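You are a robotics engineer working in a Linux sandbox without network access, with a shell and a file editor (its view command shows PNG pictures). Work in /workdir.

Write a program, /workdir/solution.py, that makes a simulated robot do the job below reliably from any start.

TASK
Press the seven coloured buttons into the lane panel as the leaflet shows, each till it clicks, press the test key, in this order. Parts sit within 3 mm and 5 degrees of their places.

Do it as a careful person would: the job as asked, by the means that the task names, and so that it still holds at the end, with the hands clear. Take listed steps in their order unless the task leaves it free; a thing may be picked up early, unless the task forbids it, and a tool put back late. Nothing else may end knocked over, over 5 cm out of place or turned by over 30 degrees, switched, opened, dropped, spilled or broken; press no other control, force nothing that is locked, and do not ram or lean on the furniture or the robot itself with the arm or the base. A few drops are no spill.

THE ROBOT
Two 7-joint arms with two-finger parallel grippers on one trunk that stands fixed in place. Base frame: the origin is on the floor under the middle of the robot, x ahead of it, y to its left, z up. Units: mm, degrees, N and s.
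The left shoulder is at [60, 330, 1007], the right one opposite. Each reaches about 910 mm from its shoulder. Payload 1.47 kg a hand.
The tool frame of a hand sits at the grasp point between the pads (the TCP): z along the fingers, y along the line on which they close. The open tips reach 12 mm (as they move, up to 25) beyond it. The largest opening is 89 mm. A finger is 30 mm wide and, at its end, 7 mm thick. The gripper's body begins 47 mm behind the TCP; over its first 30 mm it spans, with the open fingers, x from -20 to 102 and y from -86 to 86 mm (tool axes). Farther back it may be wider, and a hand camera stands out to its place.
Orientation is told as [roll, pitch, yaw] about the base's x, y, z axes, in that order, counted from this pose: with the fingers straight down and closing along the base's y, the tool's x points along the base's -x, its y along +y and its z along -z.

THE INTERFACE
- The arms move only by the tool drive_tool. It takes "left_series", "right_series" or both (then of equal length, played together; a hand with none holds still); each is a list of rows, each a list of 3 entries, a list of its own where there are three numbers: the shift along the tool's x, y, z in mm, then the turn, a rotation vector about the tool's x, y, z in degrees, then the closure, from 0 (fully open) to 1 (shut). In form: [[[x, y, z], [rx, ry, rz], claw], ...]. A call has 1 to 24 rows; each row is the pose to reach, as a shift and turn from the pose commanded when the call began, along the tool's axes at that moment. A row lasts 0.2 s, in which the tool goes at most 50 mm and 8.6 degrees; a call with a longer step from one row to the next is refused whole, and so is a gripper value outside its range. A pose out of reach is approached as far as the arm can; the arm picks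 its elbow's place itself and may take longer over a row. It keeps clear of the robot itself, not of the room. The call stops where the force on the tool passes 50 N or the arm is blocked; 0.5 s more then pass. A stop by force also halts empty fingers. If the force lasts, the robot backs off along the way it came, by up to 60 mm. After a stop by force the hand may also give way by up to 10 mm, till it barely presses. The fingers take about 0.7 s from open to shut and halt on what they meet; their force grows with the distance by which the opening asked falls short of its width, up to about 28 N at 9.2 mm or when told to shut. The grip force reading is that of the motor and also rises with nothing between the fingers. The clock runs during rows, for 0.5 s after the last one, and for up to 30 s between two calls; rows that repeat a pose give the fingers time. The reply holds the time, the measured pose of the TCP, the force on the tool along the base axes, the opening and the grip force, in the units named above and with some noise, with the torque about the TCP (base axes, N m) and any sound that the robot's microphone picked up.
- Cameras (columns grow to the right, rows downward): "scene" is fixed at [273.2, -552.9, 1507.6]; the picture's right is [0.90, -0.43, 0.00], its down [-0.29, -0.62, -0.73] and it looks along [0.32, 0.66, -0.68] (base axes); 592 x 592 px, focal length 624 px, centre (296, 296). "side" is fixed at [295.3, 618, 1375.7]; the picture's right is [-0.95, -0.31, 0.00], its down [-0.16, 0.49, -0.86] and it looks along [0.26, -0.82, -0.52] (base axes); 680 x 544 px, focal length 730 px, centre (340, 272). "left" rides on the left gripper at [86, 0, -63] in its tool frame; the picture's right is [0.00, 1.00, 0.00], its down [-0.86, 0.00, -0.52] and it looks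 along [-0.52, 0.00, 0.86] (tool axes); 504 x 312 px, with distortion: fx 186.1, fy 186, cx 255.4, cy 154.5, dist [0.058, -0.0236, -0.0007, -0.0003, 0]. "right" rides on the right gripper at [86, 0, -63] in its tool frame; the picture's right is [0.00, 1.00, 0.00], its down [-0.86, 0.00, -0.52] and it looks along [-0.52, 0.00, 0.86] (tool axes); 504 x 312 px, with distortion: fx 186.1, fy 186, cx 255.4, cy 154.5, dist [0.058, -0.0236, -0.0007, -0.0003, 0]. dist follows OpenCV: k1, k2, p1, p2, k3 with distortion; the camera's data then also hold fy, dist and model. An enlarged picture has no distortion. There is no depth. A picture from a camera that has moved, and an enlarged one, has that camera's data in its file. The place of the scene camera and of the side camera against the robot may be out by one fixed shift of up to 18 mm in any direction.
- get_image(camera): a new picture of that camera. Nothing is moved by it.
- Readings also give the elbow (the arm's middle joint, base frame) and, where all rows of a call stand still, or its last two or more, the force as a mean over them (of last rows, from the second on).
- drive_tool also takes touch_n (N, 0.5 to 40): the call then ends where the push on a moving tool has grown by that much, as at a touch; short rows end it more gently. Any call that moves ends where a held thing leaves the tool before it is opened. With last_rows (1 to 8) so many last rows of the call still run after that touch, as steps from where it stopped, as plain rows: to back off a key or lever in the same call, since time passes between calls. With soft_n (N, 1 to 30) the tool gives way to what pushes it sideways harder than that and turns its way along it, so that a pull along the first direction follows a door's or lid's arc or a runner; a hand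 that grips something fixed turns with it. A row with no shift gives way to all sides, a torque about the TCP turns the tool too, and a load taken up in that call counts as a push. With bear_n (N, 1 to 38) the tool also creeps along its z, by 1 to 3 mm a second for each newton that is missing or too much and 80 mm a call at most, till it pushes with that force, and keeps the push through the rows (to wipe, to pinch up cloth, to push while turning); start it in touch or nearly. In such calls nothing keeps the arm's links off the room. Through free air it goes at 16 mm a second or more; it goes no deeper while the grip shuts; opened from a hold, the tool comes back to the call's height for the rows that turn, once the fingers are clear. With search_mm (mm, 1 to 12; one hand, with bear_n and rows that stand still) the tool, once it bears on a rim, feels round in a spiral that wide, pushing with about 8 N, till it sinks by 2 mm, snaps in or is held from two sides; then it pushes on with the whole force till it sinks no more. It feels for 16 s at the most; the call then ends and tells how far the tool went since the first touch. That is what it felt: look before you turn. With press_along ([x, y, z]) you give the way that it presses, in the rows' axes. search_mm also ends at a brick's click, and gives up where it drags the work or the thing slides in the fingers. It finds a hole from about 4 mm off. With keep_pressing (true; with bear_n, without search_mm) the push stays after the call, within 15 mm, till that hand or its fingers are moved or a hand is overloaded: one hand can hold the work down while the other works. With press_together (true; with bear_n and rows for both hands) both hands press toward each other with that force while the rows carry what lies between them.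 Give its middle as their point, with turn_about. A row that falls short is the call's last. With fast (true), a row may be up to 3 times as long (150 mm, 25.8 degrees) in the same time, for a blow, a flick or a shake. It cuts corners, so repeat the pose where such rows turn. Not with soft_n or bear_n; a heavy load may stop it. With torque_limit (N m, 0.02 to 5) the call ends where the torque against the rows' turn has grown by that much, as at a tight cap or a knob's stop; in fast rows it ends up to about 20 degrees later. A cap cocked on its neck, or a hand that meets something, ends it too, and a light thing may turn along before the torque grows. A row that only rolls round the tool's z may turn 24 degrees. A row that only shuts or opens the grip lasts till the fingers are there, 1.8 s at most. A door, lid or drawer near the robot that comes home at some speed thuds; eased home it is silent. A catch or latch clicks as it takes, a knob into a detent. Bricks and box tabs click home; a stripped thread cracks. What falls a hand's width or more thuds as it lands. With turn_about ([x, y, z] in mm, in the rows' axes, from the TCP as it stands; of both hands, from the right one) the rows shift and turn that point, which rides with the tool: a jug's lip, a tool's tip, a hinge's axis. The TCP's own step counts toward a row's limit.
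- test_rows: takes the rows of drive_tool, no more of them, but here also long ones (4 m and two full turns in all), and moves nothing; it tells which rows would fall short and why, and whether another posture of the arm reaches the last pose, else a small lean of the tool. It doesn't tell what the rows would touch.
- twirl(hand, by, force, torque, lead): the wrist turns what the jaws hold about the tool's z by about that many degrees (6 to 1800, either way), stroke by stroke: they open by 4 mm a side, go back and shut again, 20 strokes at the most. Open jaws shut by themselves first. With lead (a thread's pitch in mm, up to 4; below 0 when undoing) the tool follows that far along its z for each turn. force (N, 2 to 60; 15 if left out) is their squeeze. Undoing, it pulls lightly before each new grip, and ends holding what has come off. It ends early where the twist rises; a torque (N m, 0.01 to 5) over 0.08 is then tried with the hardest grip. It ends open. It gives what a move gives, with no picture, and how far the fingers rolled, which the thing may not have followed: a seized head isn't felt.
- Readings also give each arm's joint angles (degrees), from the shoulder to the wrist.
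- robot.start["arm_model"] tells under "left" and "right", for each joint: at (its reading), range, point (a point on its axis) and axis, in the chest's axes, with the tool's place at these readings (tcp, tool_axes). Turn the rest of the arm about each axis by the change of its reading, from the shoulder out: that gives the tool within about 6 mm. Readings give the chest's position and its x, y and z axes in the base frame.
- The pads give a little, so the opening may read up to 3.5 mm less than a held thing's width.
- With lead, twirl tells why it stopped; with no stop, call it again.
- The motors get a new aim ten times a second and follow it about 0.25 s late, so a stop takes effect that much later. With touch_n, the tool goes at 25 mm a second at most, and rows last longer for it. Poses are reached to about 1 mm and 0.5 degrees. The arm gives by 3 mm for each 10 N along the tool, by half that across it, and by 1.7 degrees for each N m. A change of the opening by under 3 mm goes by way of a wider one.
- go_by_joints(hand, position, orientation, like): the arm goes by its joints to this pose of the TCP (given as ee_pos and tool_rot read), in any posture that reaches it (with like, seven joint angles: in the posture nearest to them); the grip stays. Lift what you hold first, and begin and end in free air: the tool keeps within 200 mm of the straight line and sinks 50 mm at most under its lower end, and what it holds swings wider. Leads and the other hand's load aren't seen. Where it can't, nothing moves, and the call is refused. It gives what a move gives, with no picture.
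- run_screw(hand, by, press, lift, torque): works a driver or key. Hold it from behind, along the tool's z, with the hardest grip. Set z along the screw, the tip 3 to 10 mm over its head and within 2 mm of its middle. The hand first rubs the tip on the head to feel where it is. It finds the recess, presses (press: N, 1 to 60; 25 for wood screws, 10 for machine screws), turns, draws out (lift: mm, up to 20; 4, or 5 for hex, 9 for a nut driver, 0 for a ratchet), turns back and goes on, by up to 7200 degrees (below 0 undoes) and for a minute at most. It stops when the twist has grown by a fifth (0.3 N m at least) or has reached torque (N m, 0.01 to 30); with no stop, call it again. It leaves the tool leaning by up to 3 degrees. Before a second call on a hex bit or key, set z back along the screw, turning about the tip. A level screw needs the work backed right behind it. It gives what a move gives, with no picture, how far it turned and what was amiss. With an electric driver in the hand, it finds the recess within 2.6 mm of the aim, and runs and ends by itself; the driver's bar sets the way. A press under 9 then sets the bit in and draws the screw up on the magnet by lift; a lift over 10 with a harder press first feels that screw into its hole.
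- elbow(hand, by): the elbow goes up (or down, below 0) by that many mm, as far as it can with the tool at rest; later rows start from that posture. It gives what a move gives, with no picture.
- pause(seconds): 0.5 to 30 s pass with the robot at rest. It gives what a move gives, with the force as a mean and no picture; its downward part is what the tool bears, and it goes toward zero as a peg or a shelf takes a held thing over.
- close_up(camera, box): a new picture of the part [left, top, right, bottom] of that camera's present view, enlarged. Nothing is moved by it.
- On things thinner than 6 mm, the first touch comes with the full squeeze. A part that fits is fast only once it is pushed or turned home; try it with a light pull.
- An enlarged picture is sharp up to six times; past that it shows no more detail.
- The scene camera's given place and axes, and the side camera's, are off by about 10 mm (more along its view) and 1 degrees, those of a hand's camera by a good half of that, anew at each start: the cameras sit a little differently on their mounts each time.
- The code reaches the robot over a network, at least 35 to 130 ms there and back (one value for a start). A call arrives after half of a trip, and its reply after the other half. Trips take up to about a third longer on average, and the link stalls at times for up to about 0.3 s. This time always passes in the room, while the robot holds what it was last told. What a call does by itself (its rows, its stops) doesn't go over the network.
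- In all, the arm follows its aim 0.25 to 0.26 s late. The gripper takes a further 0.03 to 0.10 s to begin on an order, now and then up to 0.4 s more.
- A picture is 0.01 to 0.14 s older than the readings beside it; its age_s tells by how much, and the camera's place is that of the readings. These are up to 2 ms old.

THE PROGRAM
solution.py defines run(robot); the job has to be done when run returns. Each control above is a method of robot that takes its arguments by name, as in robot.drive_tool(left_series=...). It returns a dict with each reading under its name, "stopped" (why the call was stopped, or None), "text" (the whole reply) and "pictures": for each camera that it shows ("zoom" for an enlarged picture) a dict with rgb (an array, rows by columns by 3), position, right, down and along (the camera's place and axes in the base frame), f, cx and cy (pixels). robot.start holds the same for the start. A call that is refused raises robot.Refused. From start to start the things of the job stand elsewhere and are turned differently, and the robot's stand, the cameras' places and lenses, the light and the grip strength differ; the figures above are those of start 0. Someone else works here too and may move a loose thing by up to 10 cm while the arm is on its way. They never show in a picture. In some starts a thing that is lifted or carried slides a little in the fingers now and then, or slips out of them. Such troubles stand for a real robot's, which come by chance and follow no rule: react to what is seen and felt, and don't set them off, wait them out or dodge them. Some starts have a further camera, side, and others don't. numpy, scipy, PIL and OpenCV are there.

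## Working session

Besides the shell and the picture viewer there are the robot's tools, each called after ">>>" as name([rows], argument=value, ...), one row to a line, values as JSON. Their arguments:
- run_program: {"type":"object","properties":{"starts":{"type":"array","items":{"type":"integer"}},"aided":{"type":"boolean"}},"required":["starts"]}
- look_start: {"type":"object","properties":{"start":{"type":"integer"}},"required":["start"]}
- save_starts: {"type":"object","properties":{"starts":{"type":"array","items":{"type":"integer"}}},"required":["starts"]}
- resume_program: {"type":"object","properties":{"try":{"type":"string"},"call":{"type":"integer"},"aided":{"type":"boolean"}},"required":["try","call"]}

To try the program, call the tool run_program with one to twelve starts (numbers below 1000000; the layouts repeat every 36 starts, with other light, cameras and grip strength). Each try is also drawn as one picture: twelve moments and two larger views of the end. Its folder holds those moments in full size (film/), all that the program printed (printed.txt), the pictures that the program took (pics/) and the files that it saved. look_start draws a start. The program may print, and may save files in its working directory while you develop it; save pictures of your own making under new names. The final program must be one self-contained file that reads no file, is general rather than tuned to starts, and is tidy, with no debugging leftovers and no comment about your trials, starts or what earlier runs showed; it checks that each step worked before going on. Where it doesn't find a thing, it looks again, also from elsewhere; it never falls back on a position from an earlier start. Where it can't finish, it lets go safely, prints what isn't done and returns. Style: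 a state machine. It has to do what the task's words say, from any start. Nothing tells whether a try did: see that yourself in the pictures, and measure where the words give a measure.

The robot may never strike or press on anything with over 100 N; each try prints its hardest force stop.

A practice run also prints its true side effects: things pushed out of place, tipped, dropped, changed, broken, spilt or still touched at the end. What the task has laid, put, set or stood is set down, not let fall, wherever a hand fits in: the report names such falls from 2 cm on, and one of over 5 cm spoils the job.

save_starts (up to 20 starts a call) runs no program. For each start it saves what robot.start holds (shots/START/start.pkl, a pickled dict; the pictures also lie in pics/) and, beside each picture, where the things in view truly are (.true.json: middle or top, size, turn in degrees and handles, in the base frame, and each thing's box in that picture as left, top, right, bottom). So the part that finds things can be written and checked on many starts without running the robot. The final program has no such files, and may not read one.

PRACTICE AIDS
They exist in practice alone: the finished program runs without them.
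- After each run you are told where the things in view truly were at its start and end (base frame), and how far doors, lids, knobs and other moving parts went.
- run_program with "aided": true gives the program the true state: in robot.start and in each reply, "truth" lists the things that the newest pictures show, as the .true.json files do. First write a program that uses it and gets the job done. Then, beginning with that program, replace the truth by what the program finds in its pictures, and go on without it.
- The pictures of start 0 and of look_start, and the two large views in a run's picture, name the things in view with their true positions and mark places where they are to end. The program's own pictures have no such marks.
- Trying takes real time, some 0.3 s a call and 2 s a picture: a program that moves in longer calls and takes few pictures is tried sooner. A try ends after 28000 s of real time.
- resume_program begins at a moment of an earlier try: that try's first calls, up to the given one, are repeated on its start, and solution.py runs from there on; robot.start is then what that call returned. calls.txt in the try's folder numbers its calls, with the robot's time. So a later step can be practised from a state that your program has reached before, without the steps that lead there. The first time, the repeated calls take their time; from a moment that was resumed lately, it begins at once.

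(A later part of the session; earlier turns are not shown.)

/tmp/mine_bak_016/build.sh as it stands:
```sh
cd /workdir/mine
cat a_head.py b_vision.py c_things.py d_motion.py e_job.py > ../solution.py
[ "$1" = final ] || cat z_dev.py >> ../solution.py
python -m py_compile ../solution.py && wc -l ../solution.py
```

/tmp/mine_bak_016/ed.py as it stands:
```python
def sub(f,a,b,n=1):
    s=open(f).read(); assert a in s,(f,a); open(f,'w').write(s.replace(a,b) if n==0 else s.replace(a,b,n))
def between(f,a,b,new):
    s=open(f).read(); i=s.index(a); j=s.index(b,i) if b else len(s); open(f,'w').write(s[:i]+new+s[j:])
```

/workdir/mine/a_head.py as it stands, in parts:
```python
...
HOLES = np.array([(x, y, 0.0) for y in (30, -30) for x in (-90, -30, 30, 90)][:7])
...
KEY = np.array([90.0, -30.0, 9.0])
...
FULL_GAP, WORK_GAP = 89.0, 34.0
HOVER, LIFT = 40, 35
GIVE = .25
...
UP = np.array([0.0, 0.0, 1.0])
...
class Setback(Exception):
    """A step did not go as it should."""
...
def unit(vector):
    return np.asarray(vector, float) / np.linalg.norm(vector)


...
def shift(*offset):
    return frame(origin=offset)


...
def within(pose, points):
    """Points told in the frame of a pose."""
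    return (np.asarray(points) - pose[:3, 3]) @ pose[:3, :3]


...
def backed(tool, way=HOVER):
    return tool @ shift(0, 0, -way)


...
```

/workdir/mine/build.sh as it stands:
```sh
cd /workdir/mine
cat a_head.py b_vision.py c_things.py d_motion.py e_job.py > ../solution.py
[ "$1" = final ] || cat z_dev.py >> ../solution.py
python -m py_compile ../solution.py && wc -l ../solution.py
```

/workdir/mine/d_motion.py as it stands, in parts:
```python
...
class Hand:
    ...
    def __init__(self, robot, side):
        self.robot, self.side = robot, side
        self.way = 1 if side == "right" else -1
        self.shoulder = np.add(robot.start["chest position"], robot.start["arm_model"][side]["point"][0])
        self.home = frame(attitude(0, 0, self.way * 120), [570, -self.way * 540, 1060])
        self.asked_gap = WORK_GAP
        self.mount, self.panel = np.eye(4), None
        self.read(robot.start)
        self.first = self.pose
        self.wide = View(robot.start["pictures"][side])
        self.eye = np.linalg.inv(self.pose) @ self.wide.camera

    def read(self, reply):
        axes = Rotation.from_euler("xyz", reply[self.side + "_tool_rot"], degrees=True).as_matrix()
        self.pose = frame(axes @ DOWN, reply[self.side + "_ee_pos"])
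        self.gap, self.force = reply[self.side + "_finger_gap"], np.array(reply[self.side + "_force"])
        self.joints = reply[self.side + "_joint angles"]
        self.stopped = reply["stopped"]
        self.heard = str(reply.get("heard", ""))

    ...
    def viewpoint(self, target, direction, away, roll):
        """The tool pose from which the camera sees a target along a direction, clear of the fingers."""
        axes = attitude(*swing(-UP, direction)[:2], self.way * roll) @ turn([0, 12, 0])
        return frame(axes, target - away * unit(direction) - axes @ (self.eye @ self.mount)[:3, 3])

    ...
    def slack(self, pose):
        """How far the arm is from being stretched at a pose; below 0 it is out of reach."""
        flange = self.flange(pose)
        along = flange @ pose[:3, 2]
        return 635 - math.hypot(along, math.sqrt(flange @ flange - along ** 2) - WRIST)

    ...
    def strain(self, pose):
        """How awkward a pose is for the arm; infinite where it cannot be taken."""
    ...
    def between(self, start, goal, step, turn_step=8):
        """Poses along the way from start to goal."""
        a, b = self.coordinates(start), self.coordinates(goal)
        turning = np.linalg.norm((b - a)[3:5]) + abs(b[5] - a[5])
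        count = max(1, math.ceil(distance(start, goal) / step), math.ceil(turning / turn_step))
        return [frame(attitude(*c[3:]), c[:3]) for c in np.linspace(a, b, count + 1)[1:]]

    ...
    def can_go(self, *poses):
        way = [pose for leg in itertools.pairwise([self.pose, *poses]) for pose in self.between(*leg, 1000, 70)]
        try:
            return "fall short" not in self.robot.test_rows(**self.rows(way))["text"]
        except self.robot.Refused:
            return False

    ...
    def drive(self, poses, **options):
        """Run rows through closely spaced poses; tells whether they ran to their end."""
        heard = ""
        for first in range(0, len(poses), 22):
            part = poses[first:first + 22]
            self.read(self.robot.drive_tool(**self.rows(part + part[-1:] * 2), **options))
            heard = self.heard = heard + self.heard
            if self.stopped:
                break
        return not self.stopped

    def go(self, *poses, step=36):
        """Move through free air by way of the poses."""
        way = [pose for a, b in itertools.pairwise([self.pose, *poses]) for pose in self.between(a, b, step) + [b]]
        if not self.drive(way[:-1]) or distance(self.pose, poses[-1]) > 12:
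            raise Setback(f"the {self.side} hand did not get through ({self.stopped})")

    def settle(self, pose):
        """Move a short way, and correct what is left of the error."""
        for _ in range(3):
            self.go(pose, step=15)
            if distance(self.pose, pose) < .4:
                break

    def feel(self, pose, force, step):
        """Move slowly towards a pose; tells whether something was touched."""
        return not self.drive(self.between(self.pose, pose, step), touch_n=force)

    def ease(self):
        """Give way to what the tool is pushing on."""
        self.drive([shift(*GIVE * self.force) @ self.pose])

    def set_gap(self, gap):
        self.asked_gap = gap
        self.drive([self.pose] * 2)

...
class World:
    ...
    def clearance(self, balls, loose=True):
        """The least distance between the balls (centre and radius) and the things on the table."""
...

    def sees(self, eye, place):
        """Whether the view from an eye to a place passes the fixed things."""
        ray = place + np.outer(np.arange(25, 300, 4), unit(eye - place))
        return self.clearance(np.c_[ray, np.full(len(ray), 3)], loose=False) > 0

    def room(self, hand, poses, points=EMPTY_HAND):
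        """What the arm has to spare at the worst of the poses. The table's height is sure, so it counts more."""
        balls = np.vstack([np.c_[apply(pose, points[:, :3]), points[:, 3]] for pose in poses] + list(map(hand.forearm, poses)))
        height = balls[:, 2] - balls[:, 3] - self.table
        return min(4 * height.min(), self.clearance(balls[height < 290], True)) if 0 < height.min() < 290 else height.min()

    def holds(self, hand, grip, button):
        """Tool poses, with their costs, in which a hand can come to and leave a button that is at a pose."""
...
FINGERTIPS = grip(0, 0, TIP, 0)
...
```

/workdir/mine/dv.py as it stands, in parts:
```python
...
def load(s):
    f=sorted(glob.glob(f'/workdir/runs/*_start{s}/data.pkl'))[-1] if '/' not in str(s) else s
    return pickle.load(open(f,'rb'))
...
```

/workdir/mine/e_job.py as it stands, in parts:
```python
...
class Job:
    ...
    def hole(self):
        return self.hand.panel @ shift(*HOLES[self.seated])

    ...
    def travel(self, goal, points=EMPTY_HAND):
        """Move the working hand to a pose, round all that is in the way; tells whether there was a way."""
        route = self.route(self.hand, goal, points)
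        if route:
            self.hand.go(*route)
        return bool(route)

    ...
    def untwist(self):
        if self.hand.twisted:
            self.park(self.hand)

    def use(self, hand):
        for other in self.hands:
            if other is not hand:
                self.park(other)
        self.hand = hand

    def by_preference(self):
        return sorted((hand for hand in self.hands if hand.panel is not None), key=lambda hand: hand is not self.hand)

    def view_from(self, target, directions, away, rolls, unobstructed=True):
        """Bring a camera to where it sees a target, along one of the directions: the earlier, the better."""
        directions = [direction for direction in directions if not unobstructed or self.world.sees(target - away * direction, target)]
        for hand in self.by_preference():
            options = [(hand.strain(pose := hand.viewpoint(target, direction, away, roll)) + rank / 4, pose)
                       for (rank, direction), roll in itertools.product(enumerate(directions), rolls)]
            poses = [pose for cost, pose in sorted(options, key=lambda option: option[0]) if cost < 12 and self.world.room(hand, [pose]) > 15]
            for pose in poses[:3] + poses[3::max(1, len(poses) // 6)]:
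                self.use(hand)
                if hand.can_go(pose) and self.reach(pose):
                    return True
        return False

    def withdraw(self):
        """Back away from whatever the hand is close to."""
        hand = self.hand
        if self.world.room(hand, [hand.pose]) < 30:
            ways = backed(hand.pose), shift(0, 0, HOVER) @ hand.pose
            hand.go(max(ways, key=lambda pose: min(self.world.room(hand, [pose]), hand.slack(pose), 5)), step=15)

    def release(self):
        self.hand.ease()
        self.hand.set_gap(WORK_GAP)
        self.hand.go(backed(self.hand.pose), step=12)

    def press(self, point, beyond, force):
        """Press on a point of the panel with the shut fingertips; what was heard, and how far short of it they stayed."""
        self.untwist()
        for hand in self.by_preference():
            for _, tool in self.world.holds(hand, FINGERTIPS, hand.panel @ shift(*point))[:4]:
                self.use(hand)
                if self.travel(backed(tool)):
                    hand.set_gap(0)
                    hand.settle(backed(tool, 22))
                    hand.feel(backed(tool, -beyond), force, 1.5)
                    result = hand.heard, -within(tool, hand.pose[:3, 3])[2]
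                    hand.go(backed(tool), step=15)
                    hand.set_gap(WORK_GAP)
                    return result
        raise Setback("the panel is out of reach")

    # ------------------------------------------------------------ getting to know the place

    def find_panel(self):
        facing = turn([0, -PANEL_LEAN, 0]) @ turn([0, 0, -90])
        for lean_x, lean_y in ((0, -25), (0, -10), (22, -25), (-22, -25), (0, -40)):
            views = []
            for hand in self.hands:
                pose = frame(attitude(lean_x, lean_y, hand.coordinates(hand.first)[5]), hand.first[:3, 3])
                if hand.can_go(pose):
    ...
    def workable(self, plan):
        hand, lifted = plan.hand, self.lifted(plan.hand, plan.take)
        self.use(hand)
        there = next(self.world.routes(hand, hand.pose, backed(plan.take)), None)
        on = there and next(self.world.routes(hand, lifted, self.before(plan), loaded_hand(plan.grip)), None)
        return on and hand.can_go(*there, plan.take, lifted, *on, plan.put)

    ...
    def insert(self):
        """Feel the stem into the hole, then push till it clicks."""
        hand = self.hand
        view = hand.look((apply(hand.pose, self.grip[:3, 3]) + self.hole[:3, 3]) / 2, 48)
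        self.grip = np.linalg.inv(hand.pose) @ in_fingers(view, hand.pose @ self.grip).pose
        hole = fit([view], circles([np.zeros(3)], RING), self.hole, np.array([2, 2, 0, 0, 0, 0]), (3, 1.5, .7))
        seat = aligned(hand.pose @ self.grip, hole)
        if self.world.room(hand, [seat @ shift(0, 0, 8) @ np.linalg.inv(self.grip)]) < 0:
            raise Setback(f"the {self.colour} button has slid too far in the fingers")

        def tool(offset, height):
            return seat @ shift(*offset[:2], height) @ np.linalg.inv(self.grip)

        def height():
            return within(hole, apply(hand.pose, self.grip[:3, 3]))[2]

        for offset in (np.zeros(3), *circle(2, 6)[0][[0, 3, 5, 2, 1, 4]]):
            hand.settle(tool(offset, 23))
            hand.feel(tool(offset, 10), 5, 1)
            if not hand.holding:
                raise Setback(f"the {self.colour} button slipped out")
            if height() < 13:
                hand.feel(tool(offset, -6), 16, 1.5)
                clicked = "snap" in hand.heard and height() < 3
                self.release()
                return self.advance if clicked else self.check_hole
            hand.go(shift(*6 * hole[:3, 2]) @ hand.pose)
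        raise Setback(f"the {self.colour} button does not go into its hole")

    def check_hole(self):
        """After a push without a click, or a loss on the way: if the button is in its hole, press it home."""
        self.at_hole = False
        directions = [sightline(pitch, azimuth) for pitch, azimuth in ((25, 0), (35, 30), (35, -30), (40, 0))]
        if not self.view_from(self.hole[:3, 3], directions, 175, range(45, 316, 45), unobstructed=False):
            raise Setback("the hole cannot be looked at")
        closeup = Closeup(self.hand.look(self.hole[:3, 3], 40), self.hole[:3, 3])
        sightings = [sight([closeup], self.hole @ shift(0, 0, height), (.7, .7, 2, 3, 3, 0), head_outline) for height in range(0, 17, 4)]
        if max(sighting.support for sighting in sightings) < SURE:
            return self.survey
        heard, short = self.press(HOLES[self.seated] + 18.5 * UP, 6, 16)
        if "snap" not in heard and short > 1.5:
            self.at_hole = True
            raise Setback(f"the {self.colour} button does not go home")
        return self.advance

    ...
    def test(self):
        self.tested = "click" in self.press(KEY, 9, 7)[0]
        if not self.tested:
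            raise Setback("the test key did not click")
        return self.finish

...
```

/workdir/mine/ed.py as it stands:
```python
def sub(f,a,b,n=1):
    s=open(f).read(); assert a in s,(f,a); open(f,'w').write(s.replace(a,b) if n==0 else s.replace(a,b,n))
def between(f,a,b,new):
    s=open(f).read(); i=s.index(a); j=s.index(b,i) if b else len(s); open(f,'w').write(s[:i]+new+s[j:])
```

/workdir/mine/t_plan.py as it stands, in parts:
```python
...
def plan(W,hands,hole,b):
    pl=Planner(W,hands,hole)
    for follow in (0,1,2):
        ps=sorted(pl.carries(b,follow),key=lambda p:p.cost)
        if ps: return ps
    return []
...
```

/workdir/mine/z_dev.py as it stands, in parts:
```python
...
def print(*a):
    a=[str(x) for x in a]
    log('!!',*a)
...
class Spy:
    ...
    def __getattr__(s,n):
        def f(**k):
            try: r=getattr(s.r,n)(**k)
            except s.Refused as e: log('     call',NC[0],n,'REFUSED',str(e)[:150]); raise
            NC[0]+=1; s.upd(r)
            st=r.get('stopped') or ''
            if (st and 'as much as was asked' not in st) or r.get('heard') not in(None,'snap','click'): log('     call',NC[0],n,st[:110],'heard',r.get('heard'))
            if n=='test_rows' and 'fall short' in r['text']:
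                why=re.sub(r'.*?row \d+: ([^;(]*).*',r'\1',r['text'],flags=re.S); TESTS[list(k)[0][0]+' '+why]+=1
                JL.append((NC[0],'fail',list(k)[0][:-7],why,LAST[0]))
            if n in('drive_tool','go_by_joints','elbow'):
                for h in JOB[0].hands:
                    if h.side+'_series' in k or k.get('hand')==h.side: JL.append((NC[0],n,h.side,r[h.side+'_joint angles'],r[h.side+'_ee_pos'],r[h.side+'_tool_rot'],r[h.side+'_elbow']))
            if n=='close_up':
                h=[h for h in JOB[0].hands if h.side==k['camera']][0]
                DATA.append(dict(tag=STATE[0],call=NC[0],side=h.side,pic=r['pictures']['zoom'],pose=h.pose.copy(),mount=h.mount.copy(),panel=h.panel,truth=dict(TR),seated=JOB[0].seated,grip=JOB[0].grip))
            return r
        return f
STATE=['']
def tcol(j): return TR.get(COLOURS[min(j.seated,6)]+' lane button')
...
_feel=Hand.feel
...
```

```bash
cd /workdir/mine; awk '/insert black/,/advance black/' /workdir/runs/018_start124/log.txt | cut -c1-200; grep -h -i "hardest" /workdir/runs/016_start124/*.txt /workdir/runs/018_start124/*.txt | head; ls /workdir/runs/018_start124; tail -45 /workdir/solution.py
```

```text
[312 475s] insert black left tries 1
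     in_fingers 0.83 [-0.6  0.9 28.9] exp [-0.5  0.  28.3] true [-0.9  0.1 27.4] swivel 0.2
     feel 5 False rest [-0.3 -0.3  0.4] F [-0.3  0.7  0.4]  ('hole', array([-0.1, -0.1,  9.6]))
     LADDER 5:4.2/1(1) 1:1.1/0(1) 0:1.0/4(2) TUG0 False 1.1->7.2  -1:1.1/4(2) -2:0.2/10(2)snap TUG1 True 0.2->0.2 
[329 503s] advance black left tries 1
calls.txt
data.pkl
film
film.png
joints.pkl
log.txt
pics
printed.txt
solution.py
    f=globals()[n]
    def g(*a,**k):
        r=f(*a,**k); log('    ',n,*show(r,*a)); return r
    globals()[n]=g
wrap_fn('best_sighting',lambda r,*a:(r.colour,round(float(r.support),2),r.pose[:3,3],'tilt',round(angle(r.pose[:3,2],UP)),round(heading(r.pose[:3,2]))))
def _sf(r,v,e):
    h=JOB[0].hand; t=tcol(JOB[0])
    return (round(float(r.support),2),within(h.pose,r.pose[:3,3]),'exp',within(h.pose,e[:3,3]),'true',within(h.pose,t['centre']) if t else None,'swivel',round(angle(r.pose[:3,2],e[:3,2]),1))
wrap_fn('in_fingers',_sf)
_fp=find_panel
def find_panel(v,p,h):
    r=_fp(v,p,h); TESTS[f'fp{r[0]:.2f}']+=1; return r
_feel=Hand.feel
def feel(h,pose,force,step):
    e0=h.pose.copy(); r=_feel(h,pose,force,step); j=JOB[0]
    log('     feel',force,r,'rest',within(pose,h.pose[:3,3]),'F',h.force@h.pose[:3,:3],h.heard,('hole',within(j.hole,apply(h.pose,j.grip[:3,3]))) if STATE[0]=='insert' else ''); return r
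Hand.feel=feel
_route=Job.route
def route(j,h,goal,points=EMPTY_HAND):
    r=_route(j,h,goal,points)
    JL.append((NC[0],'fail',h.side,'route',[[h.coordinates(p) for p in r or []]]))
    if r is None: log('     no route',h.side,h.coordinates(h.pose),h.coordinates(goal),'rooms',round(j.world.room(h,[h.pose],points),1),round(j.world.room(h,[goal],points),1))
    return r
Job.route=route
def run(robot):
    t=time.time()
    try:
        JOB[0]=Job(Spy(robot)); JOB[0].run()
    except Exception: log(traceback.format_exc()); raise
    finally:
        pickle.dump(DATA,open('data.pkl','wb')); pickle.dump(JL,open('joints.pkl','wb')); log('END',NOW[0],'calls',NC[0],'real',round(time.time()-t),'cpu',round(time.process_time()))
_feel2=Hand.feel
def feel3(h,pose,force,step):
    if force!=16 or STATE[0]!='insert': return _feel2(h,pose,force,step)
    j=JOB[0]; n=j.hole[:3,2]; out=[]; heard=''
    def ht(): return round(within(j.hole,apply(h.pose,j.grip[:3,3]))[2],1)
    def tug(tag):
        h.ease(); a=ht(); r=_feel(h,shift(*(6*n))@h.pose,4,.5); out.append(f'TUG{tag} {r} {a}->{ht()} {h.heard}')
    for k,d in enumerate((5,1,0,-1,-2,-3,-4,-5,-6.5,-8)):
        h.go(shift(*((d+6)*n))@pose,step=1.5); f=h.force@j.hole[:3,:3]; out.append(f'{d}:{ht()}/{f[2]:.0f}({np.hypot(*f[:2]):.0f}){h.heard}'); heard+=h.heard
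        if 'snap' in heard: break
        if d==0 and j.seated%2: tug('0')
    tug('1'); log('     LADDER',*out); h.heard=heard
    return True
Hand.feel=feel3
```

```bash
cd /workdir/mine; cat > t_seat.py <<'E'
import sys,pickle,glob,numpy as np
np.set_printoptions(precision=1,suppress=True,linewidth=200)
C="red white green yellow blue black orange".split()
for f in sorted(glob.glob(f'/workdir/runs/{sys.argv[1]}_start*/data.pkl')):
    D=pickle.load(open(f,'rb')); d=D[-1]; T=d['truth']
    if 'test key' not in T: continue
    P=d['panel']; k=np.array(T['test key']['centre'])
    print(f.split('/')[-2],[ (c,round(float((np.array(T[c+' lane button']['centre'])-k)@P[:3,2]+4),1)) for c in C[:6]])
print(T['black lane button'])
E
python t_seat.py 016
```

```text
016_start105 [('red', 0.5), ('white', 0.6), ('green', 0.6), ('yellow', 0.7), ('blue', 1.0), ('black', 0.3)]
016_start111 [('red', 0.8), ('white', 0.7), ('green', 0.7), ('yellow', 0.6), ('blue', 0.6), ('black', 0.5)]
016_start114 [('red', 0.5), ('white', 0.6), ('green', 0.6), ('yellow', 0.7), ('blue', 0.2), ('black', 0.3)]
016_start115 [('red', 0.7), ('white', 0.7), ('green', 0.6), ('yellow', 0.6), ('blue', 0.4), ('black', 0.4)]
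016_start116 [('red', 0.8), ('white', 0.8), ('green', 0.7), ('yellow', 0.7), ('blue', 0.5), ('black', 0.5)]
016_start119 [('red', 0.8), ('white', 0.8), ('green', 0.7), ('yellow', 0.6), ('blue', 0.6), ('black', 0.5)]
016_start124 [('red', 0.7), ('white', 0.7), ('green', 0.7), ('yellow', 0.7), ('blue', 0.4), ('black', -0.2)]
016_start130 [('red', 1.0), ('white', 0.9), ('green', 0.8), ('yellow', 0.7), ('blue', 0.7), ('black', 0.6)]
016_start139 [('red', 0.4), ('white', 0.4), ('green', 0.4), ('yellow', 0.5), ('blue', 0.3), ('black', 0.3)]
016_start142 [('red', 0.8), ('white', 0.8), ('green', 0.7), ('yellow', 0.7), ('blue', 0.4), ('black', 0.4)]
{'name': 'black lane button', 'centre': [545.0, 180.0, 809.0], 'size': [24.0, 24.0, 36.0], 'yaw': 138.0, 'tilt': 55, 'foot_top_z': [785.0, 832.0]}
```

```bash
cd /workdir/mine; rm -rf /tmp/mine_bak_018; cp -r /workdir/mine /tmp/mine_bak_018; cat > /tmp/e1.py <<'E'
import sys; sys.path.insert(0,'/workdir/mine')
from ed import *
m='/workdir/mine/d_motion.py'; j='/workdir/mine/e_job.py'; z='/workdir/mine/z_dev.py'; c='/workdir/mine/c_things.py'
sub(m,'''        self.asked_gap = WORK_GAP
        self.mount''','''        self.asked_gap, self.heard = WORK_GAP, ""
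        self.mount''')
sub(m,'''self.heard = str(reply.get("heard", ""))''','''self.heard += str(reply.get("heard", ""))''')
sub(m,'''        heard = ""
        for first''','''        for first''')
sub(m,'''            heard = self.heard = heard + self.heard
''','')
sub(m,'''    def set_gap(self, gap):''','''    def push(self, pose, way, forces, sound):
        """Push on past a pose, with each force in turn, till a sound is heard; tells whether it was."""
        self.heard = ""
        for force in forces:
            self.feel(shift(*(6 + GIVE * force) * way) @ pose, force, 1.5)
            self.ease()
            if sound in self.heard:
                break
        return sound in self.heard

    def set_gap(self, gap):''')
sub(m,'''    def sees(self, eye, place):
        """Whether the view from an eye to a place passes the fixed things."""
        ray = place + np.outer(np.arange(25, 300, 4), unit(eye - place))
        return self.clearance(np.c_[ray, np.full(len(ray), 3)], loose=False) > 0''','''    def sees(self, eye, place, margin=3):
        """Whether the view from an eye to a place passes the fixed things."""
        ray = place + np.outer(np.arange(25, 300, 4), unit(eye - place))
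        return self.clearance(np.c_[ray, np.full(len(ray), margin)], loose=False) > 0''')
between(j,'''        directions = [direction for direction in directions if not unobstructed''','''            poses = [pose for cost''','''        costs = np.arange(len(directions)) / 4
        for margin, cost in ((3, np.inf), (12, 4)) * unobstructed:
            costs += [0 if self.world.sees(target - away * direction, target, margin) else cost for direction in directions]
        for hand in self.by_preference():
            options = [(hand.strain(pose := hand.viewpoint(target, direction, away, roll)) + cost, pose)
                       for (cost, direction), roll in itertools.product(zip(costs, directions), rolls)]
''')
between(j,'''    def withdraw(self):''','''    # ------------------------------------------------------------ getting''','''    def withdraw(self):
        """Back away from whatever the hand is close to, as far as the arm can."""
        hand, world = self.hand, self.world
        if (room := world.room(hand, [hand.pose])) < 30:
            ways = [pose for pose in (backed(hand.pose), shift(0, 0, HOVER) @ hand.pose) if world.room(hand, [pose]) > min(room - 1, 0)]
            for pose in sorted(ways, key=lambda pose: min(world.room(hand, [pose]), hand.slack(pose), 5), reverse=True):
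                with contextlib.suppress(Setback):
                    hand.go(pose, step=15)
                    break

    def release(self):
        self.hand.ease()
        self.hand.set_gap(WORK_GAP)
        try:
            self.hand.go(backed(self.hand.pose), step=12)
        except Setback:
            self.withdraw()

    def press(self, point, forces, sound):
        """Press on a point of the panel with the shut fingertips; whether the sound came, and how far short of it they stayed."""
        self.untwist()
        for hand in self.by_preference():
            for _, tool in self.world.holds(hand, FINGERTIPS, hand.panel @ shift(*point))[:4]:
                self.use(hand)
                if hand.can_go(tool) and self.travel(backed(tool)):
                    hand.set_gap(0)
                    hand.settle(backed(tool, 22))
                    result = hand.push(tool, tool[:3, 2], forces, sound), -within(tool, hand.pose[:3, 3])[2]
                    hand.go(backed(tool), step=15)
                    hand.set_gap(WORK_GAP)
                    return result
        raise Setback("the panel is out of reach")

''')
sub(j,'''*on, plan.put)''','''*on, plan.put, backed(plan.put))''')
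sub(j,'''                hand.feel(tool(offset, -6), 16, 1.5)
                clicked = "snap" in hand.heard and height() < 3
''','''                clicked = hand.push(tool(offset, 0), -hole[:3, 2], (16, 24), "snap")
''')
sub(j,'''        heard, short = self.press(HOLES[self.seated] + 18.5 * UP, 6, 16)
        if "snap" not in heard and short > 1.5:''','''        clicked, short = self.press(HOLES[self.seated] + 18.5 * UP, (18, 30), "snap")
        if not clicked and short > 2:''')
sub(j,'''"click" in self.press(KEY, 9, 7)[0]''','''self.press(KEY, (7, 12), "click")[0]''')
sub(z,'''r.get('heard') not in(None,'snap','click')''','''r.get('heard') not in(None,'snap','click') or (r.get('heard') and not INFEEL[0])''')
sub(z,'''    e0=h.pose.copy(); r=_feel(h,pose,force,step); j=JOB[0]''','''    h0=len(h.heard); INFEEL[0]=1; r=_feel(h,pose,force,step); INFEEL[0]=0; j=JOB[0]''')
sub(z,'''h.force@h.pose[:3,:3],h.heard,''','''h.force@h.pose[:3,:3],h.heard[h0:],''')
sub(z,'''STATE=['']''','''STATE=['']; INFEEL=[0]''')
E
python /tmp/e1.py && sh build.sh; sed -n '/def view_from/,/def withdraw/p' e_job.py
```

```text
1437 ../solution.py
    def view_from(self, target, directions, away, rolls, unobstructed=True):
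        """Bring a camera to where it sees a target, along one of the directions: the earlier, the better."""
        costs = np.arange(len(directions)) / 4
        for margin, cost in ((3, np.inf), (12, 4)) * unobstructed:
            costs += [0 if self.world.sees(target - away * direction, target, margin) else cost for direction in directions]
        for hand in self.by_preference():
            options = [(hand.strain(pose := hand.viewpoint(target, direction, away, roll)) + cost, pose)
                       for (cost, direction), roll in itertools.product(zip(costs, directions), rolls)]
            poses = [pose for cost, pose in sorted(options, key=lambda option: option[0]) if cost < 12 and self.world.room(hand, [pose]) > 15]
            for pose in poses[:3] + poses[3::max(1, len(poses) // 6)]:
                self.use(hand)
                if hand.can_go(pose) and self.reach(pose):
                    return True
        return False

    def withdraw(self):
```

```bash
cd /workdir/mine; python - <<'E'
from ed import *
sub('e_job.py','''(16, 24), "snap")
''','''(16, 24), "snap") and height() < 3.5
''')
E
sh build.sh
```

```text
1437 ../solution.py
```

>>> run_program(starts=[180,189,190,192,193,195,197,198,199,200,201,130], aided=true)

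```text
start 180: the program ran to its end; ended at 490 s after 308 calls; force stops 0; side effects: none; picture: runs/019_start180/film.png
truly, at the start (base frame, mm): red lane button middle [467.0, -83.0, 758.0], turned 100.0 degrees; white lane button middle [708.0, -250.0, 758.0], turned -29.0 degrees; green lane button middle [579.0, -275.0, 758.0], turned -25.0 degrees; yellow lane button middle [510.0, -250.0, 758.0], turned 103.0 degrees; blue lane button middle [458.0, -233.0, 758.0], turned -155.0 degrees; black lane button middle [534.0, 56.0, 758.0], turned 5.0 degrees; orange lane button middle [565.0, -73.0, 758.0], turned 105.0 degrees; test key middle [642.0, 10.0, 811.0], slid to -0.0 (shut 0.0, open 3.0); button holder middle [596.0, -170.0, 752.0], turned -90.0 degrees
truly, at the end (base frame, mm): red lane button middle [679.0, 190.0, 858.0], turned 96.0 degrees; white lane button middle [679.0, 130.0, 858.0], turned 46.0 degrees; green lane button middle [679.0, 70.0, 858.0], turned -39.0 degrees; yellow lane button middle [679.0, 10.0, 858.0], turned 98.0 degrees; blue lane button middle [645.0, 190.0, 809.0], turned -142.0 degrees; black lane button middle [645.0, 130.0, 809.0], turned 9.0 degrees; orange lane button middle [645.0, 70.0, 809.0], turned 99.0 degrees; test key middle [642.0, 10.0, 811.0], slid to -0.0 (shut 0.0, open 3.0); divider plate middle [606.0, 478.0, 792.0], turned 0.0 degrees; divider plate middle [606.0, 442.0, 792.0], turned 0.0 degrees; fork hood middle [636.0, -590.0, 768.0], turned -90.0 degrees; divider plate middle [606.0, 406.0, 792.0], turned 0.0 degrees; divider plate middle [606.0, 370.0, 792.0], turned 0.0 degrees; square pot middle [616.0, 670.0, 785.0], turned -90.0 degrees; plate holder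 middle [606.0, 425.0, 758.0], turned -90.0 degrees; scrap tray middle [706.0, -475.0, 755.0], turned -90.0 degrees
truly, parts that move: test key slides from 0 (shut) to 3 (open) mm: -0 at the start, -0 to 2 on the way, -0 at the end
All seven buttons clicked home and the test key is pressed.

start 189: the program ran to its end; ended at 480 s after 311 calls; force stops 0; side effects: none; picture: runs/019_start189/film.png
truly, at the start (base frame, mm): red lane button middle [491.0, 3.0, 758.0], turned 42.0 degrees; white lane button middle [645.0, -213.0, 758.0], turned -24.0 degrees; green lane button middle [503.0, 69.0, 758.0], turned 27.0 degrees; yellow lane button middle [629.0, -31.0, 758.0], turned 167.0 degrees; blue lane button middle [673.0, -116.0, 758.0], turned -5.0 degrees; black lane button middle [395.0, -169.0, 758.0], turned -60.0 degrees; orange lane button middle [469.0, -211.0, 758.0], turned 175.0 degrees; test key middle [592.0, 60.0, 811.0], slid to -0.0 (shut 0.0, open 3.0); button holder middle [546.0, -120.0, 752.0], turned -90.0 degrees
truly, at the end (base frame, mm): red lane button middle [629.0, 240.0, 858.0], turned 58.0 degrees; white lane button middle [629.0, 180.0, 858.0], turned -38.0 degrees; green lane button middle [629.0, 120.0, 858.0], turned 41.0 degrees; yellow lane button middle [629.0, 60.0, 858.0], turned -107.0 degrees; blue lane button middle [595.0, 240.0, 809.0], turned -93.0 degrees; black lane button middle [595.0, 180.0, 809.0], turned -72.0 degrees; orange lane button middle [595.0, 120.0, 809.0], turned 173.0 degrees; test key middle [592.0, 60.0, 811.0], slid to -0.0 (shut 0.0, open 3.0); divider plate middle [556.0, 528.0, 792.0], turned 0.0 degrees; divider plate middle [556.0, 492.0, 792.0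], turned 0.0 degrees; divider plate middle [556.0, 456.0, 792.0], turned 0.0 degrees; fork hood middle [586.0, -540.0, 768.0], turned -90.0 degrees; divider plate middle [556.0, 420.0, 792.0], turned 0.0 degrees; plate holder middle [556.0, 475.0, 758.0], turned -90.0 degrees; square pot middle [566.0, 720.0, 785.0], turned -90.0 degrees; scrap tray middle [656.0, -425.0, 755.0], turned -90.0 degrees
truly, parts that move: test key slides from 0 (shut) to 3 (open) mm: -0 at the start, -0 to 2.1 on the way, -0 at the end
All seven buttons clicked home and the test key is pressed.

start 190: the program ran to its end; ended at 653 s after 413 calls; force stops 0; side effects: none; picture: runs/019_start190/film.png
truly, at the start (base frame, mm): red lane button middle [454.0, -28.0, 758.0], turned 84.0 degrees; white lane button middle [730.0, -65.0, 758.0], turned 58.0 degrees; green lane button middle [498.0, 88.0, 758.0], turned 160.0 degrees; yellow lane button middle [622.0, -59.0, 758.0], turned 161.0 degrees; blue lane button middle [550.0, -264.0, 758.0], turned 138.0 degrees; black lane button middle [741.0, -171.0, 758.0], turned -69.0 degrees; orange lane button middle [414.0, -252.0, 758.0], turned -137.0 degrees; test key middle [592.0, 10.0, 811.0], slid to -0.0 (shut 0.0, open 3.0); button holder middle [546.0, -170.0, 752.0], turned -90.0 degrees
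truly, at the end (base frame, mm): red lane button middle [629.0, 190.0, 858.0], turned 86.0 degrees; white lane button middle [629.0, 130.0, 858.0], turned -122.0 degrees; green lane button middle [629.0, 70.0, 858.0], turned 147.0 degrees; yellow lane button middle [629.0, 10.0, 858.0], turned -92.0 degrees; blue lane button middle [595.0, 190.0, 809.0], turned 122.0 degrees; black lane button middle [595.0, 130.0, 809.0], turned -115.0 degrees; orange lane button middle [595.0, 70.0, 809.0], turned -121.0 degrees; test key middle [592.0, 10.0, 811.0], slid to -0.0 (shut 0.0, open 3.0); divider plate middle [556.0, 478.0, 792.0], turned 0.0 degrees; divider plate middle [556.0, 442.0, 792.0], turned 0.0 degrees; fork hood middle [586.0, -590.0, 768.0], turned -90.0 degrees; divider plate middle [556.0, 406.0, 792.0], turned 0.0 degrees; square pot middle [566.0, 670.0, 785.0], turned -90.0 degrees; divider plate middle [556.0, 370.0, 792.0], turned 0.0 degrees; plate holder middle [556.0, 425.0, 758.0], turned -90.0 degrees; scrap tray middle [656.0, -475.0, 755.0], turned -90.0 degrees
truly, parts that move: test key slides from 0 (shut) to 3 (open) mm: -0 at the start, -0 to 2 on the way, -0 at the end
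All seven buttons clicked home and the test key is pressed.

start 192: the program ran to its end; ended at 571 s after 356 calls; force stops 0; side effects: none; picture: runs/019_start192/film.png
truly, at the start (base frame, mm): red lane button middle [364.0, 16.0, 758.0], turned 98.0 degrees; white lane button middle [488.0, -175.0, 758.0], turned -164.0 degrees; green lane button middle [594.0, 37.0, 758.0], turned -31.0 degrees; yellow lane button middle [346.0, -118.0, 758.0], turned 169.0 degrees; blue lane button middle [653.0, -55.0, 758.0], turned -165.0 degrees; black lane button middle [434.0, 64.0, 758.0], turned 163.0 degrees; orange lane button middle [411.0, -169.0, 758.0], turned 122.0 degrees; test key middle [542.0, 110.0, 811.0], slid to -0.0 (shut 0.0, open 3.0); divider plate middle [506.0, 470.0, 792.0], turned 0.0 degrees; divider plate middle [506.0, 506.0, 792.0], turned 0.0 degrees; button holder middle [496.0, -70.0, 752.0], turned -90.0 degrees; divider plate middle [506.0, 542.0, 792.0], turned 0.0 degrees
truly, at the end (base frame, mm): red lane button middle [579.0, 290.0, 858.0], turned 94.0 degrees; white lane button middle [579.0, 230.0, 858.0], turned -154.0 degrees; green lane button middle [579.0, 170.0, 858.0], turned -3.0 degrees; yellow lane button middle [579.0, 110.0, 858.0], turned 161.0 degrees; blue lane button middle [545.0, 290.0, 809.0], turned -155.0 degrees; black lane button middle [545.0, 230.0, 809.0], turned 153.0 degrees; orange lane button middle [545.0, 170.0, 809.0], turned 110.0 degrees; test key middle [542.0, 110.0, 811.0], slid to -0.0 (shut 0.0, open 3.0); divider plate middle [506.0, 542.0, 792.0], turned 0.0 degrees; divider plate middle [506.0, 506.0, 792.0], turned 0.0 degrees; divider plate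 middle [506.0, 578.0, 792.0], turned 0.0 degrees; divider plate middle [506.0, 470.0, 792.0], turned 0.0 degrees; fork hood middle [536.0, -490.0, 768.0], turned -90.0 degrees; plate holder middle [506.0, 525.0, 758.0], turned -90.0 degrees; new tine middle [658.0, -630.0, 748.0], turned -91.0 degrees; new tine middle [710.0, -630.0, 748.0], turned -89.0 degrees
truly, parts that move: test key slides from 0 (shut) to 3 (open) mm: -0 at the start, -0 to 2.1 on the way, -0 at the end
All seven buttons clicked home and the test key is pressed.

start 193: the program ran to its end; ended at 617 s after 401 calls; force stops 0; side effects: none; picture: runs/019_start193/film.png
truly, at the start (base frame, mm): red lane button middle [758.0, 83.0, 758.0], turned 15.0 degrees; white lane button middle [567.0, -123.0, 758.0], turned 24.0 degrees; green lane button middle [533.0, 92.0, 758.0], turned 20.0 degrees; yellow lane button middle [596.0, 75.0, 758.0], turned -104.0 degrees; blue lane button middle [390.0, 48.0, 758.0], turned 140.0 degrees; black lane button middle [654.0, 72.0, 758.0], turned 5.0 degrees; orange lane button middle [409.0, -35.0, 758.0], turned -101.0 degrees; test key middle [592.0, 160.0, 811.0], slid to -0.0 (shut 0.0, open 3.0); fork hood middle [586.0, -440.0, 768.0], turned -90.0 degrees
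truly, at the end (base frame, mm): red lane button middle [629.0, 340.0, 858.0], turned 8.0 degrees; white lane button middle [629.0, 280.0, 858.0], turned 38.0 degrees; green lane button middle [629.0, 220.0, 858.0], turned 32.0 degrees; yellow lane button middle [629.0, 160.0, 858.0], turned 26.0 degrees; blue lane button middle [595.0, 340.0, 809.0], turned 81.0 degrees; black lane button middle [595.0, 280.0, 809.0], turned 75.0 degrees; orange lane button middle [595.0, 220.0, 809.0], turned -97.0 degrees; test key middle [592.0, 160.0, 811.0], slid to -0.0 (shut 0.0, open 3.0); divider plate middle [556.0, 556.0, 792.0], turned 0.0 degrees; divider plate middle [556.0, 520.0, 792.0], turned 0.0 degrees; divider plate middle [556.0, 592.0, 792.0], turned 0.0 degrees; divider plate middle [556.0, 628.0, 792.0], turned 0.0 degrees; fork hood middle [586.0, -440.0, 768.0], turned -90.0 degrees; plate holder middle [556.0, 575.0, 758.0], turned -90.0 degrees; new tine middle [708.0, -580.0, 748.0], turned -91.0 degrees; new tine middle [760.0, -580.0, 748.0], turned -89.0 degrees
truly, parts that move: test key slides from 0 (shut) to 3 (open) mm: -0 at the start, -0 to 2 on the way, -0 at the end
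All seven buttons clicked home and the test key is pressed.

start 195: the program ran to its end; ended at 490 s after 318 calls; force stops 0; side effects: none; picture: runs/019_start195/film.png
truly, at the start (base frame, mm): red lane button middle [553.0, -273.0, 758.0], turned 39.0 degrees; white lane button middle [485.0, -2.0, 758.0], turned 103.0 degrees; green lane button middle [448.0, -56.0, 758.0], turned 40.0 degrees; yellow lane button middle [403.0, -273.0, 758.0], turned 73.0 degrees; blue lane button middle [508.0, -87.0, 758.0], turned 42.0 degrees; black lane button middle [361.0, -180.0, 758.0], turned -122.0 degrees; orange lane button middle [346.0, -131.0, 758.0], turned -176.0 degrees; test key middle [542.0, 10.0, 811.0], slid to -0.0 (shut 0.0, open 3.0); button holder middle [496.0, -170.0, 752.0], turned -90.0 degrees; divider plate middle [506.0, 370.0, 792.0], turned 0.0 degrees
truly, at the end (base frame, mm): red lane button middle [579.0, 190.0, 858.0], turned 57.0 degrees; white lane button middle [579.0, 130.0, 858.0], turned 43.0 degrees; green lane button middle [579.0, 70.0, 858.0], turned 53.0 degrees; yellow lane button middle [579.0, 10.0, 858.0], turned 89.0 degrees; blue lane button middle [545.0, 190.0, 809.0], turned 57.0 degrees; black lane button middle [545.0, 130.0, 809.0], turned -100.0 degrees; orange lane button middle [545.0, 70.0, 809.0], turned -173.0 degrees; test key middle [542.0, 10.0, 811.0], slid to -0.0 (shut 0.0, open 3.0); divider plate middle [506.0, 478.0, 792.0], turned 0.0 degrees; fork hood middle [536.0, -590.0, 768.0], turned -90.0 degrees; divider plate middle [506.0, 442.0, 792.0], turned 0.0 degrees; divider plate middle [506.0, 406.0, 792.0], turned 0.0 degrees; square pot middle [516.0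, 670.0, 785.0], turned -90.0 degrees; scrap tray middle [606.0, -475.0, 755.0], turned -90.0 degrees; divider plate middle [506.0, 370.0, 792.0], turned 0.0 degrees; plate holder middle [506.0, 425.0, 758.0], turned -90.0 degrees
truly, parts that move: test key slides from 0 (shut) to 3 (open) mm: -0 at the start, -0 to 2 on the way, -0 at the end
All seven buttons clicked home and the test key is pressed.

start 197: the program ran to its end; ended at 491 s after 324 calls; force stops 0; side effects: none; picture: runs/019_start197/film.png
truly, at the start (base frame, mm): red lane button middle [699.0, -198.0, 758.0], turned -67.0 degrees; white lane button middle [409.0, -66.0, 758.0], turned 178.0 degrees; green lane button middle [339.0, -218.0, 758.0], turned 79.0 degrees; yellow lane button middle [353.0, -166.0, 758.0], turned -17.0 degrees; blue lane button middle [499.0, -18.0, 758.0], turned 106.0 degrees; black lane button middle [630.0, -258.0, 758.0], turned -9.0 degrees; orange lane button middle [362.0, -34.0, 758.0], turned 3.0 degrees; test key middle [542.0, 10.0, 811.0], slid to -0.0 (shut 0.0, open 3.0); divider plate middle [506.0, 370.0, 792.0], turned 0.0 degrees; button holder middle [496.0, -170.0, 752.0], turned -90.0 degrees
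truly, at the end (base frame, mm): red lane button middle [579.0, 190.0, 858.0], turned -52.0 degrees; white lane button middle [579.0, 130.0, 858.0], turned 176.0 degrees; green lane button middle [579.0, 70.0, 858.0], turned 93.0 degrees; yellow lane button middle [579.0, 10.0, 858.0], turned -29.0 degrees; blue lane button middle [545.0, 190.0, 809.0], turned 25.0 degrees; black lane button middle [545.0, 130.0, 809.0], turned -14.0 degrees; orange lane button middle [545.0, 70.0, 809.0], turned 7.0 degrees; test key middle [542.0, 10.0, 811.0], slid to -0.0 (shut 0.0, open 3.0); divider plate middle [506.0, 478.0, 792.0], turned 0.0 degrees; fork hood middle [536.0, -590.0, 768.0], turned -90.0 degrees; divider plate middle [506.0, 442.0, 792.0], turned 0.0 degrees; divider plate middle [506.0, 406.0, 792.0], turned 0.0 degrees; square pot middle [516.0, 670.0, 785.0], turned -90.0 degrees; scrap tray middle [606.0, -475.0, 755.0], turned -90.0 degrees; divider plate middle [506.0, 370.0, 792.0], turned 0.0 degrees; plate holder middle [506.0, 425.0, 758.0], turned -90.0 degrees
truly, parts that move: test key slides from 0 (shut) to 3 (open) mm: -0 at the start, -0 to 2 on the way, -0 at the end
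All seven buttons clicked home and the test key is pressed.

start 198: the program ran to its end; ended at 487 s after 319 calls; force stops 0; side effects: none; picture: runs/019_start198/film.png
truly, at the start (base frame, mm): red lane button middle [400.0, -195.0, 758.0], turned 59.0 degrees; white lane button middle [652.0, -33.0, 758.0], turned -24.0 degrees; green lane button middle [670.0, -83.0, 758.0], turned -52.0 degrees; yellow lane button middle [523.0, -211.0, 758.0], turned 125.0 degrees; blue lane button middle [524.0, 27.0, 758.0], turned -99.0 degrees; black lane button middle [453.0, 4.0, 758.0], turned -21.0 degrees; orange lane button middle [570.0, -9.0, 758.0], turned -79.0 degrees; test key middle [592.0, 60.0, 811.0], slid to -0.0 (shut 0.0, open 3.0)
truly, at the end (base frame, mm): red lane button middle [629.0, 240.0, 858.0], turned 71.0 degrees; white lane button middle [629.0, 180.0, 858.0], turned 52.0 degrees; green lane button middle [629.0, 120.0, 858.0], turned -37.0 degrees; yellow lane button middle [629.0, 60.0, 858.0], turned 111.0 degrees; blue lane button middle [595.0, 240.0, 809.0], turned -96.0 degrees; black lane button middle [595.0, 180.0, 809.0], turned -33.0 degrees; orange lane button middle [595.0, 120.0, 809.0], turned 69.0 degrees; test key middle [592.0, 60.0, 811.0], slid to -0.0 (shut 0.0, open 3.0); divider plate middle [556.0, 528.0, 792.0], turned 0.0 degrees; divider plate middle [556.0, 492.0, 792.0], turned 0.0 degrees; divider plate middle [556.0, 456.0, 792.0], turned 0.0 degrees; fork hood middle [586.0, -540.0, 768.0], turned -90.0 degrees; divider plate middle [556.0, 420.0, 792.0], turned 0.0 degrees; plate holder middle [556.0, 475.0, 758.0], turned -90.0 degrees; square pot middle [566.0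, 720.0, 785.0], turned -90.0 degrees; scrap tray middle [656.0, -425.0, 755.0], turned -90.0 degrees
truly, parts that move: test key slides from 0 (shut) to 3 (open) mm: -0 at the start, -0 to 2.1 on the way, -0 at the end
All seven buttons clicked home and the test key is pressed.

start 199: the program ran to its end; ended at 457 s after 316 calls; force stops 0; side effects: none; picture: runs/019_start199/film.png
truly, at the start (base frame, mm): red lane button middle [553.0, -120.0, 758.0], turned 131.0 degrees; white lane button middle [535.0, 123.0, 758.0], turned -7.0 degrees; green lane button middle [409.0, -31.0, 758.0], turned 150.0 degrees; yellow lane button middle [514.0, 67.0, 758.0], turned 14.0 degrees; blue lane button middle [413.0, -90.0, 758.0], turned -30.0 degrees; black lane button middle [632.0, -107.0, 758.0], turned 168.0 degrees; orange lane button middle [501.0, 187.0, 758.0], turned -87.0 degrees; test key middle [592.0, 160.0, 811.0], slid to -0.0 (shut 0.0, open 3.0); button holder middle [546.0, -20.0, 752.0], turned -90.0 degrees
truly, at the end (base frame, mm): red lane button middle [629.0, 340.0, 858.0], turned 96.0 degrees; white lane button middle [629.0, 280.0, 858.0], turned 67.0 degrees; green lane button middle [629.0, 220.0, 858.0], turned 136.0 degrees; yellow lane button middle [629.0, 160.0, 858.0], turned 25.0 degrees; blue lane button middle [595.0, 340.0, 809.0], turned -81.0 degrees; black lane button middle [595.0, 280.0, 809.0], turned 160.0 degrees; orange lane button middle [595.0, 220.0, 809.0], turned -88.0 degrees; test key middle [592.0, 160.0, 811.0], slid to -0.0 (shut 0.0, open 3.0); divider plate middle [556.0, 556.0, 792.0], turned 0.0 degrees; divider plate middle [556.0, 520.0, 792.0], turned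 0.0 degrees; divider plate middle [556.0, 592.0, 792.0], turned 0.0 degrees; divider plate middle [556.0, 628.0, 792.0], turned 0.0 degrees; fork hood middle [586.0, -440.0, 768.0], turned -90.0 degrees; plate holder middle [556.0, 575.0, 758.0], turned -90.0 degrees; new tine middle [708.0, -580.0, 748.0], turned -91.0 degrees; new tine middle [760.0, -580.0, 748.0], turned -89.0 degrees
truly, parts that move: test key slides from 0 (shut) to 3 (open) mm: -0 at the start, -0 to 2 on the way, -0 at the end
All seven buttons clicked home and the test key is pressed.

start 200: the program ran to its end; ended at 617 s after 416 calls; force stops 0; side effects: none; picture: runs/019_start200/film.png
truly, at the start (base frame, mm): red lane button middle [424.0, -35.0, 758.0], turned -10.0 degrees; white lane button middle [581.0, -313.0, 758.0], turned -64.0 degrees; green lane button middle [496.0, -125.0, 758.0], turned 148.0 degrees; yellow lane button middle [497.0, -66.0, 758.0], turned 86.0 degrees; blue lane button middle [708.0, -257.0, 758.0], turned 55.0 degrees; black lane button middle [597.0, -118.0, 758.0], turned -11.0 degrees; orange lane button middle [483.0, -326.0, 758.0], turned 37.0 degrees; test key middle [592.0, -40.0, 811.0], slid to -0.0 (shut 0.0, open 3.0); divider plate middle [556.0, 320.0, 792.0], turned 0.0 degrees
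truly, at the end (base frame, mm): red lane button middle [629.0, 140.0, 858.0], turned -19.0 degrees; white lane button middle [629.0, 80.0, 858.0], turned -75.0 degrees; green lane button middle [629.0, 20.0, 858.0], turned 132.0 degrees; yellow lane button middle [629.0, -40.0, 858.0], turned 88.0 degrees; blue lane button middle [595.0, 140.0, 809.0], turned 69.0 degrees; black lane button middle [595.0, 80.0, 809.0], turned 102.0 degrees; orange lane button middle [595.0, 20.0, 809.0], turned 56.0 degrees; test key middle [592.0, -40.0, 811.0], slid to -0.0 (shut 0.0, open 3.0); divider plate middle [556.0, 428.0, 792.0], turned 0.0 degrees; square pot middle [566.0, 620.0, 785.0], turned -90.0 degrees; fork hood middle [586.0, -640.0, 768.0], turned -90.0 degrees; divider plate middle [556.0, 392.0, 792.0], turned 0.0 degrees; divider plate middle [556.0, 356.0, 792.0], turned 0.0 degrees; scrap tray middle [656.0, -525.0, 755.0], turned -90.0 degrees; divider plate middle [556.0, 320.0, 792.0], turned 0.0 degrees; plate holder middle [556.0, 375.0, 758.0], turned -90.0 degrees
truly, parts that move: test key slides from 0 (shut) to 3 (open) mm: -0 at the start, -0 to 2 on the way, -0 at the end
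All seven buttons clicked home and the test key is pressed.

start 201: the program ran to its end; ended at 565 s after 389 calls; force stops 0; side effects: none; picture: runs/019_start201/film.png
truly, at the start (base frame, mm): red lane button middle [691.0, -199.0, 758.0], turned -71.0 degrees; white lane button middle [501.0, -227.0, 758.0], turned -115.0 degrees; green lane button middle [338.0, -192.0, 758.0], turned -130.0 degrees; yellow lane button middle [449.0, 15.0, 758.0], turned 94.0 degrees; blue lane button middle [334.0, -131.0, 758.0], turned -128.0 degrees; black lane button middle [509.0, -17.0, 758.0], turned -63.0 degrees; orange lane button middle [402.0, -10.0, 758.0], turned -141.0 degrees; test key middle [542.0, 60.0, 811.0], slid to -0.0 (shut 0.0, open 3.0); button holder middle [496.0, -120.0, 752.0], turned -90.0 degrees
truly, at the end (base frame, mm): red lane button middle [579.0, 240.0, 858.0], turned -79.0 degrees; white lane button middle [579.0, 180.0, 858.0], turned -124.0 degrees; green lane button middle [579.0, 120.0, 858.0], turned -105.0 degrees; yellow lane button middle [579.0, 60.0, 858.0], turned 92.0 degrees; blue lane button middle [545.0, 240.0, 809.0], turned -113.0 degrees; black lane button middle [545.0, 180.0, 809.0], turned -74.0 degrees; orange lane button middle [545.0, 120.0, 809.0], turned -126.0 degrees; test key middle [542.0, 60.0, 811.0], slid to -0.0 (shut 0.0, open 3.0); divider plate middle [506.0, 528.0, 792.0], turned 0.0 degrees; divider plate middle [506.0, 492.0, 792.0], turned 0.0 degrees; fork hood middle [536.0, -540.0, 768.0], turned -90.0 degrees; divider plate middle [506.0, 456.0, 792.0], turned 0.0 degrees; divider plate middle [506.0, 420.0, 792.0], turned 0.0 degrees; plate holder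 middle [506.0, 475.0, 758.0], turned -90.0 degrees; scrap tray middle [606.0, -425.0, 755.0], turned -90.0 degrees; square pot middle [516.0, 720.0, 785.0], turned -90.0 degrees
truly, parts that move: test key slides from 0 (shut) to 3 (open) mm: -0 at the start, -0 to 2.2 on the way, -0 at the end
All seven buttons clicked home and the test key is pressed.

start 130: the program ran to its end; ended at 802 s after 532 calls; force stops 0; side effects: none; picture: runs/019_start130/film.png
truly, at the start (base frame, mm): red lane button middle [531.0, 137.0, 759.0], turned -71.0 degrees; white lane button middle [630.0, -20.0, 758.0], turned 167.0 degrees; green lane button middle [404.0, -51.0, 758.0], turned -115.0 degrees; yellow lane button middle [332.0, 78.0, 758.0], turned -27.0 degrees; blue lane button middle [646.0, 120.0, 758.0], turned 60.0 degrees; black lane button middle [334.0, 145.0, 758.0], turned -89.0 degrees; orange lane button middle [595.0, 121.0, 758.0], turned -147.0 degrees; test key middle [542.0, 210.0, 811.0], slid to -0.0 (shut 0.0, open 3.0); button holder middle [496.0, 30.0, 752.0], turned -90.0 degrees; divider plate middle [506.0, 570.0, 792.0], turned 0.0 degrees
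truly, at the end (base frame, mm): red lane button middle [579.0, 390.0, 858.0], turned -155.0 degrees; white lane button middle [579.0, 330.0, 858.0], turned -177.0 degrees; green lane button middle [579.0, 270.0, 858.0], turned -105.0 degrees; yellow lane button middle [579.0, 210.0, 858.0], turned -40.0 degrees; blue lane button middle [545.0, 390.0, 809.0], turned 71.0 degrees; black lane button middle [545.0, 330.0, 809.0], turned -108.0 degrees; orange lane button middle [545.0, 270.0, 809.0], turned -125.0 degrees; test key middle [542.0, 210.0, 811.0], slid to -0.0 (shut 0.0, open 3.0); divider plate middle [506.0, 570.0, 792.0], turned 0.0 degrees; divider plate middle [506.0, 606.0, 792.0], turned 0.0 degrees; divider plate middle [506.0, 642.0, 792.0], turned 0.0 degrees; divider plate middle [506.0, 678.0, 792.0], turned 0.0 degrees; fork hood middle [536.0, -390.0, 768.0], turned -90.0 degrees; new tine middle [658.0, -530.0, 748.0], turned -91.0 degrees; plate holder middle [506.0, 625.0, 758.0], turned -90.0 degrees; new tine middle [710.0, -530.0, 748.0], turned -89.0 degrees
truly, parts that move: test key slides from 0 (shut) to 3 (open) mm: -0 at the start, -0 to 1.9 on the way, -0 at the end
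All seven buttons clicked home and the test key is pressed.
```

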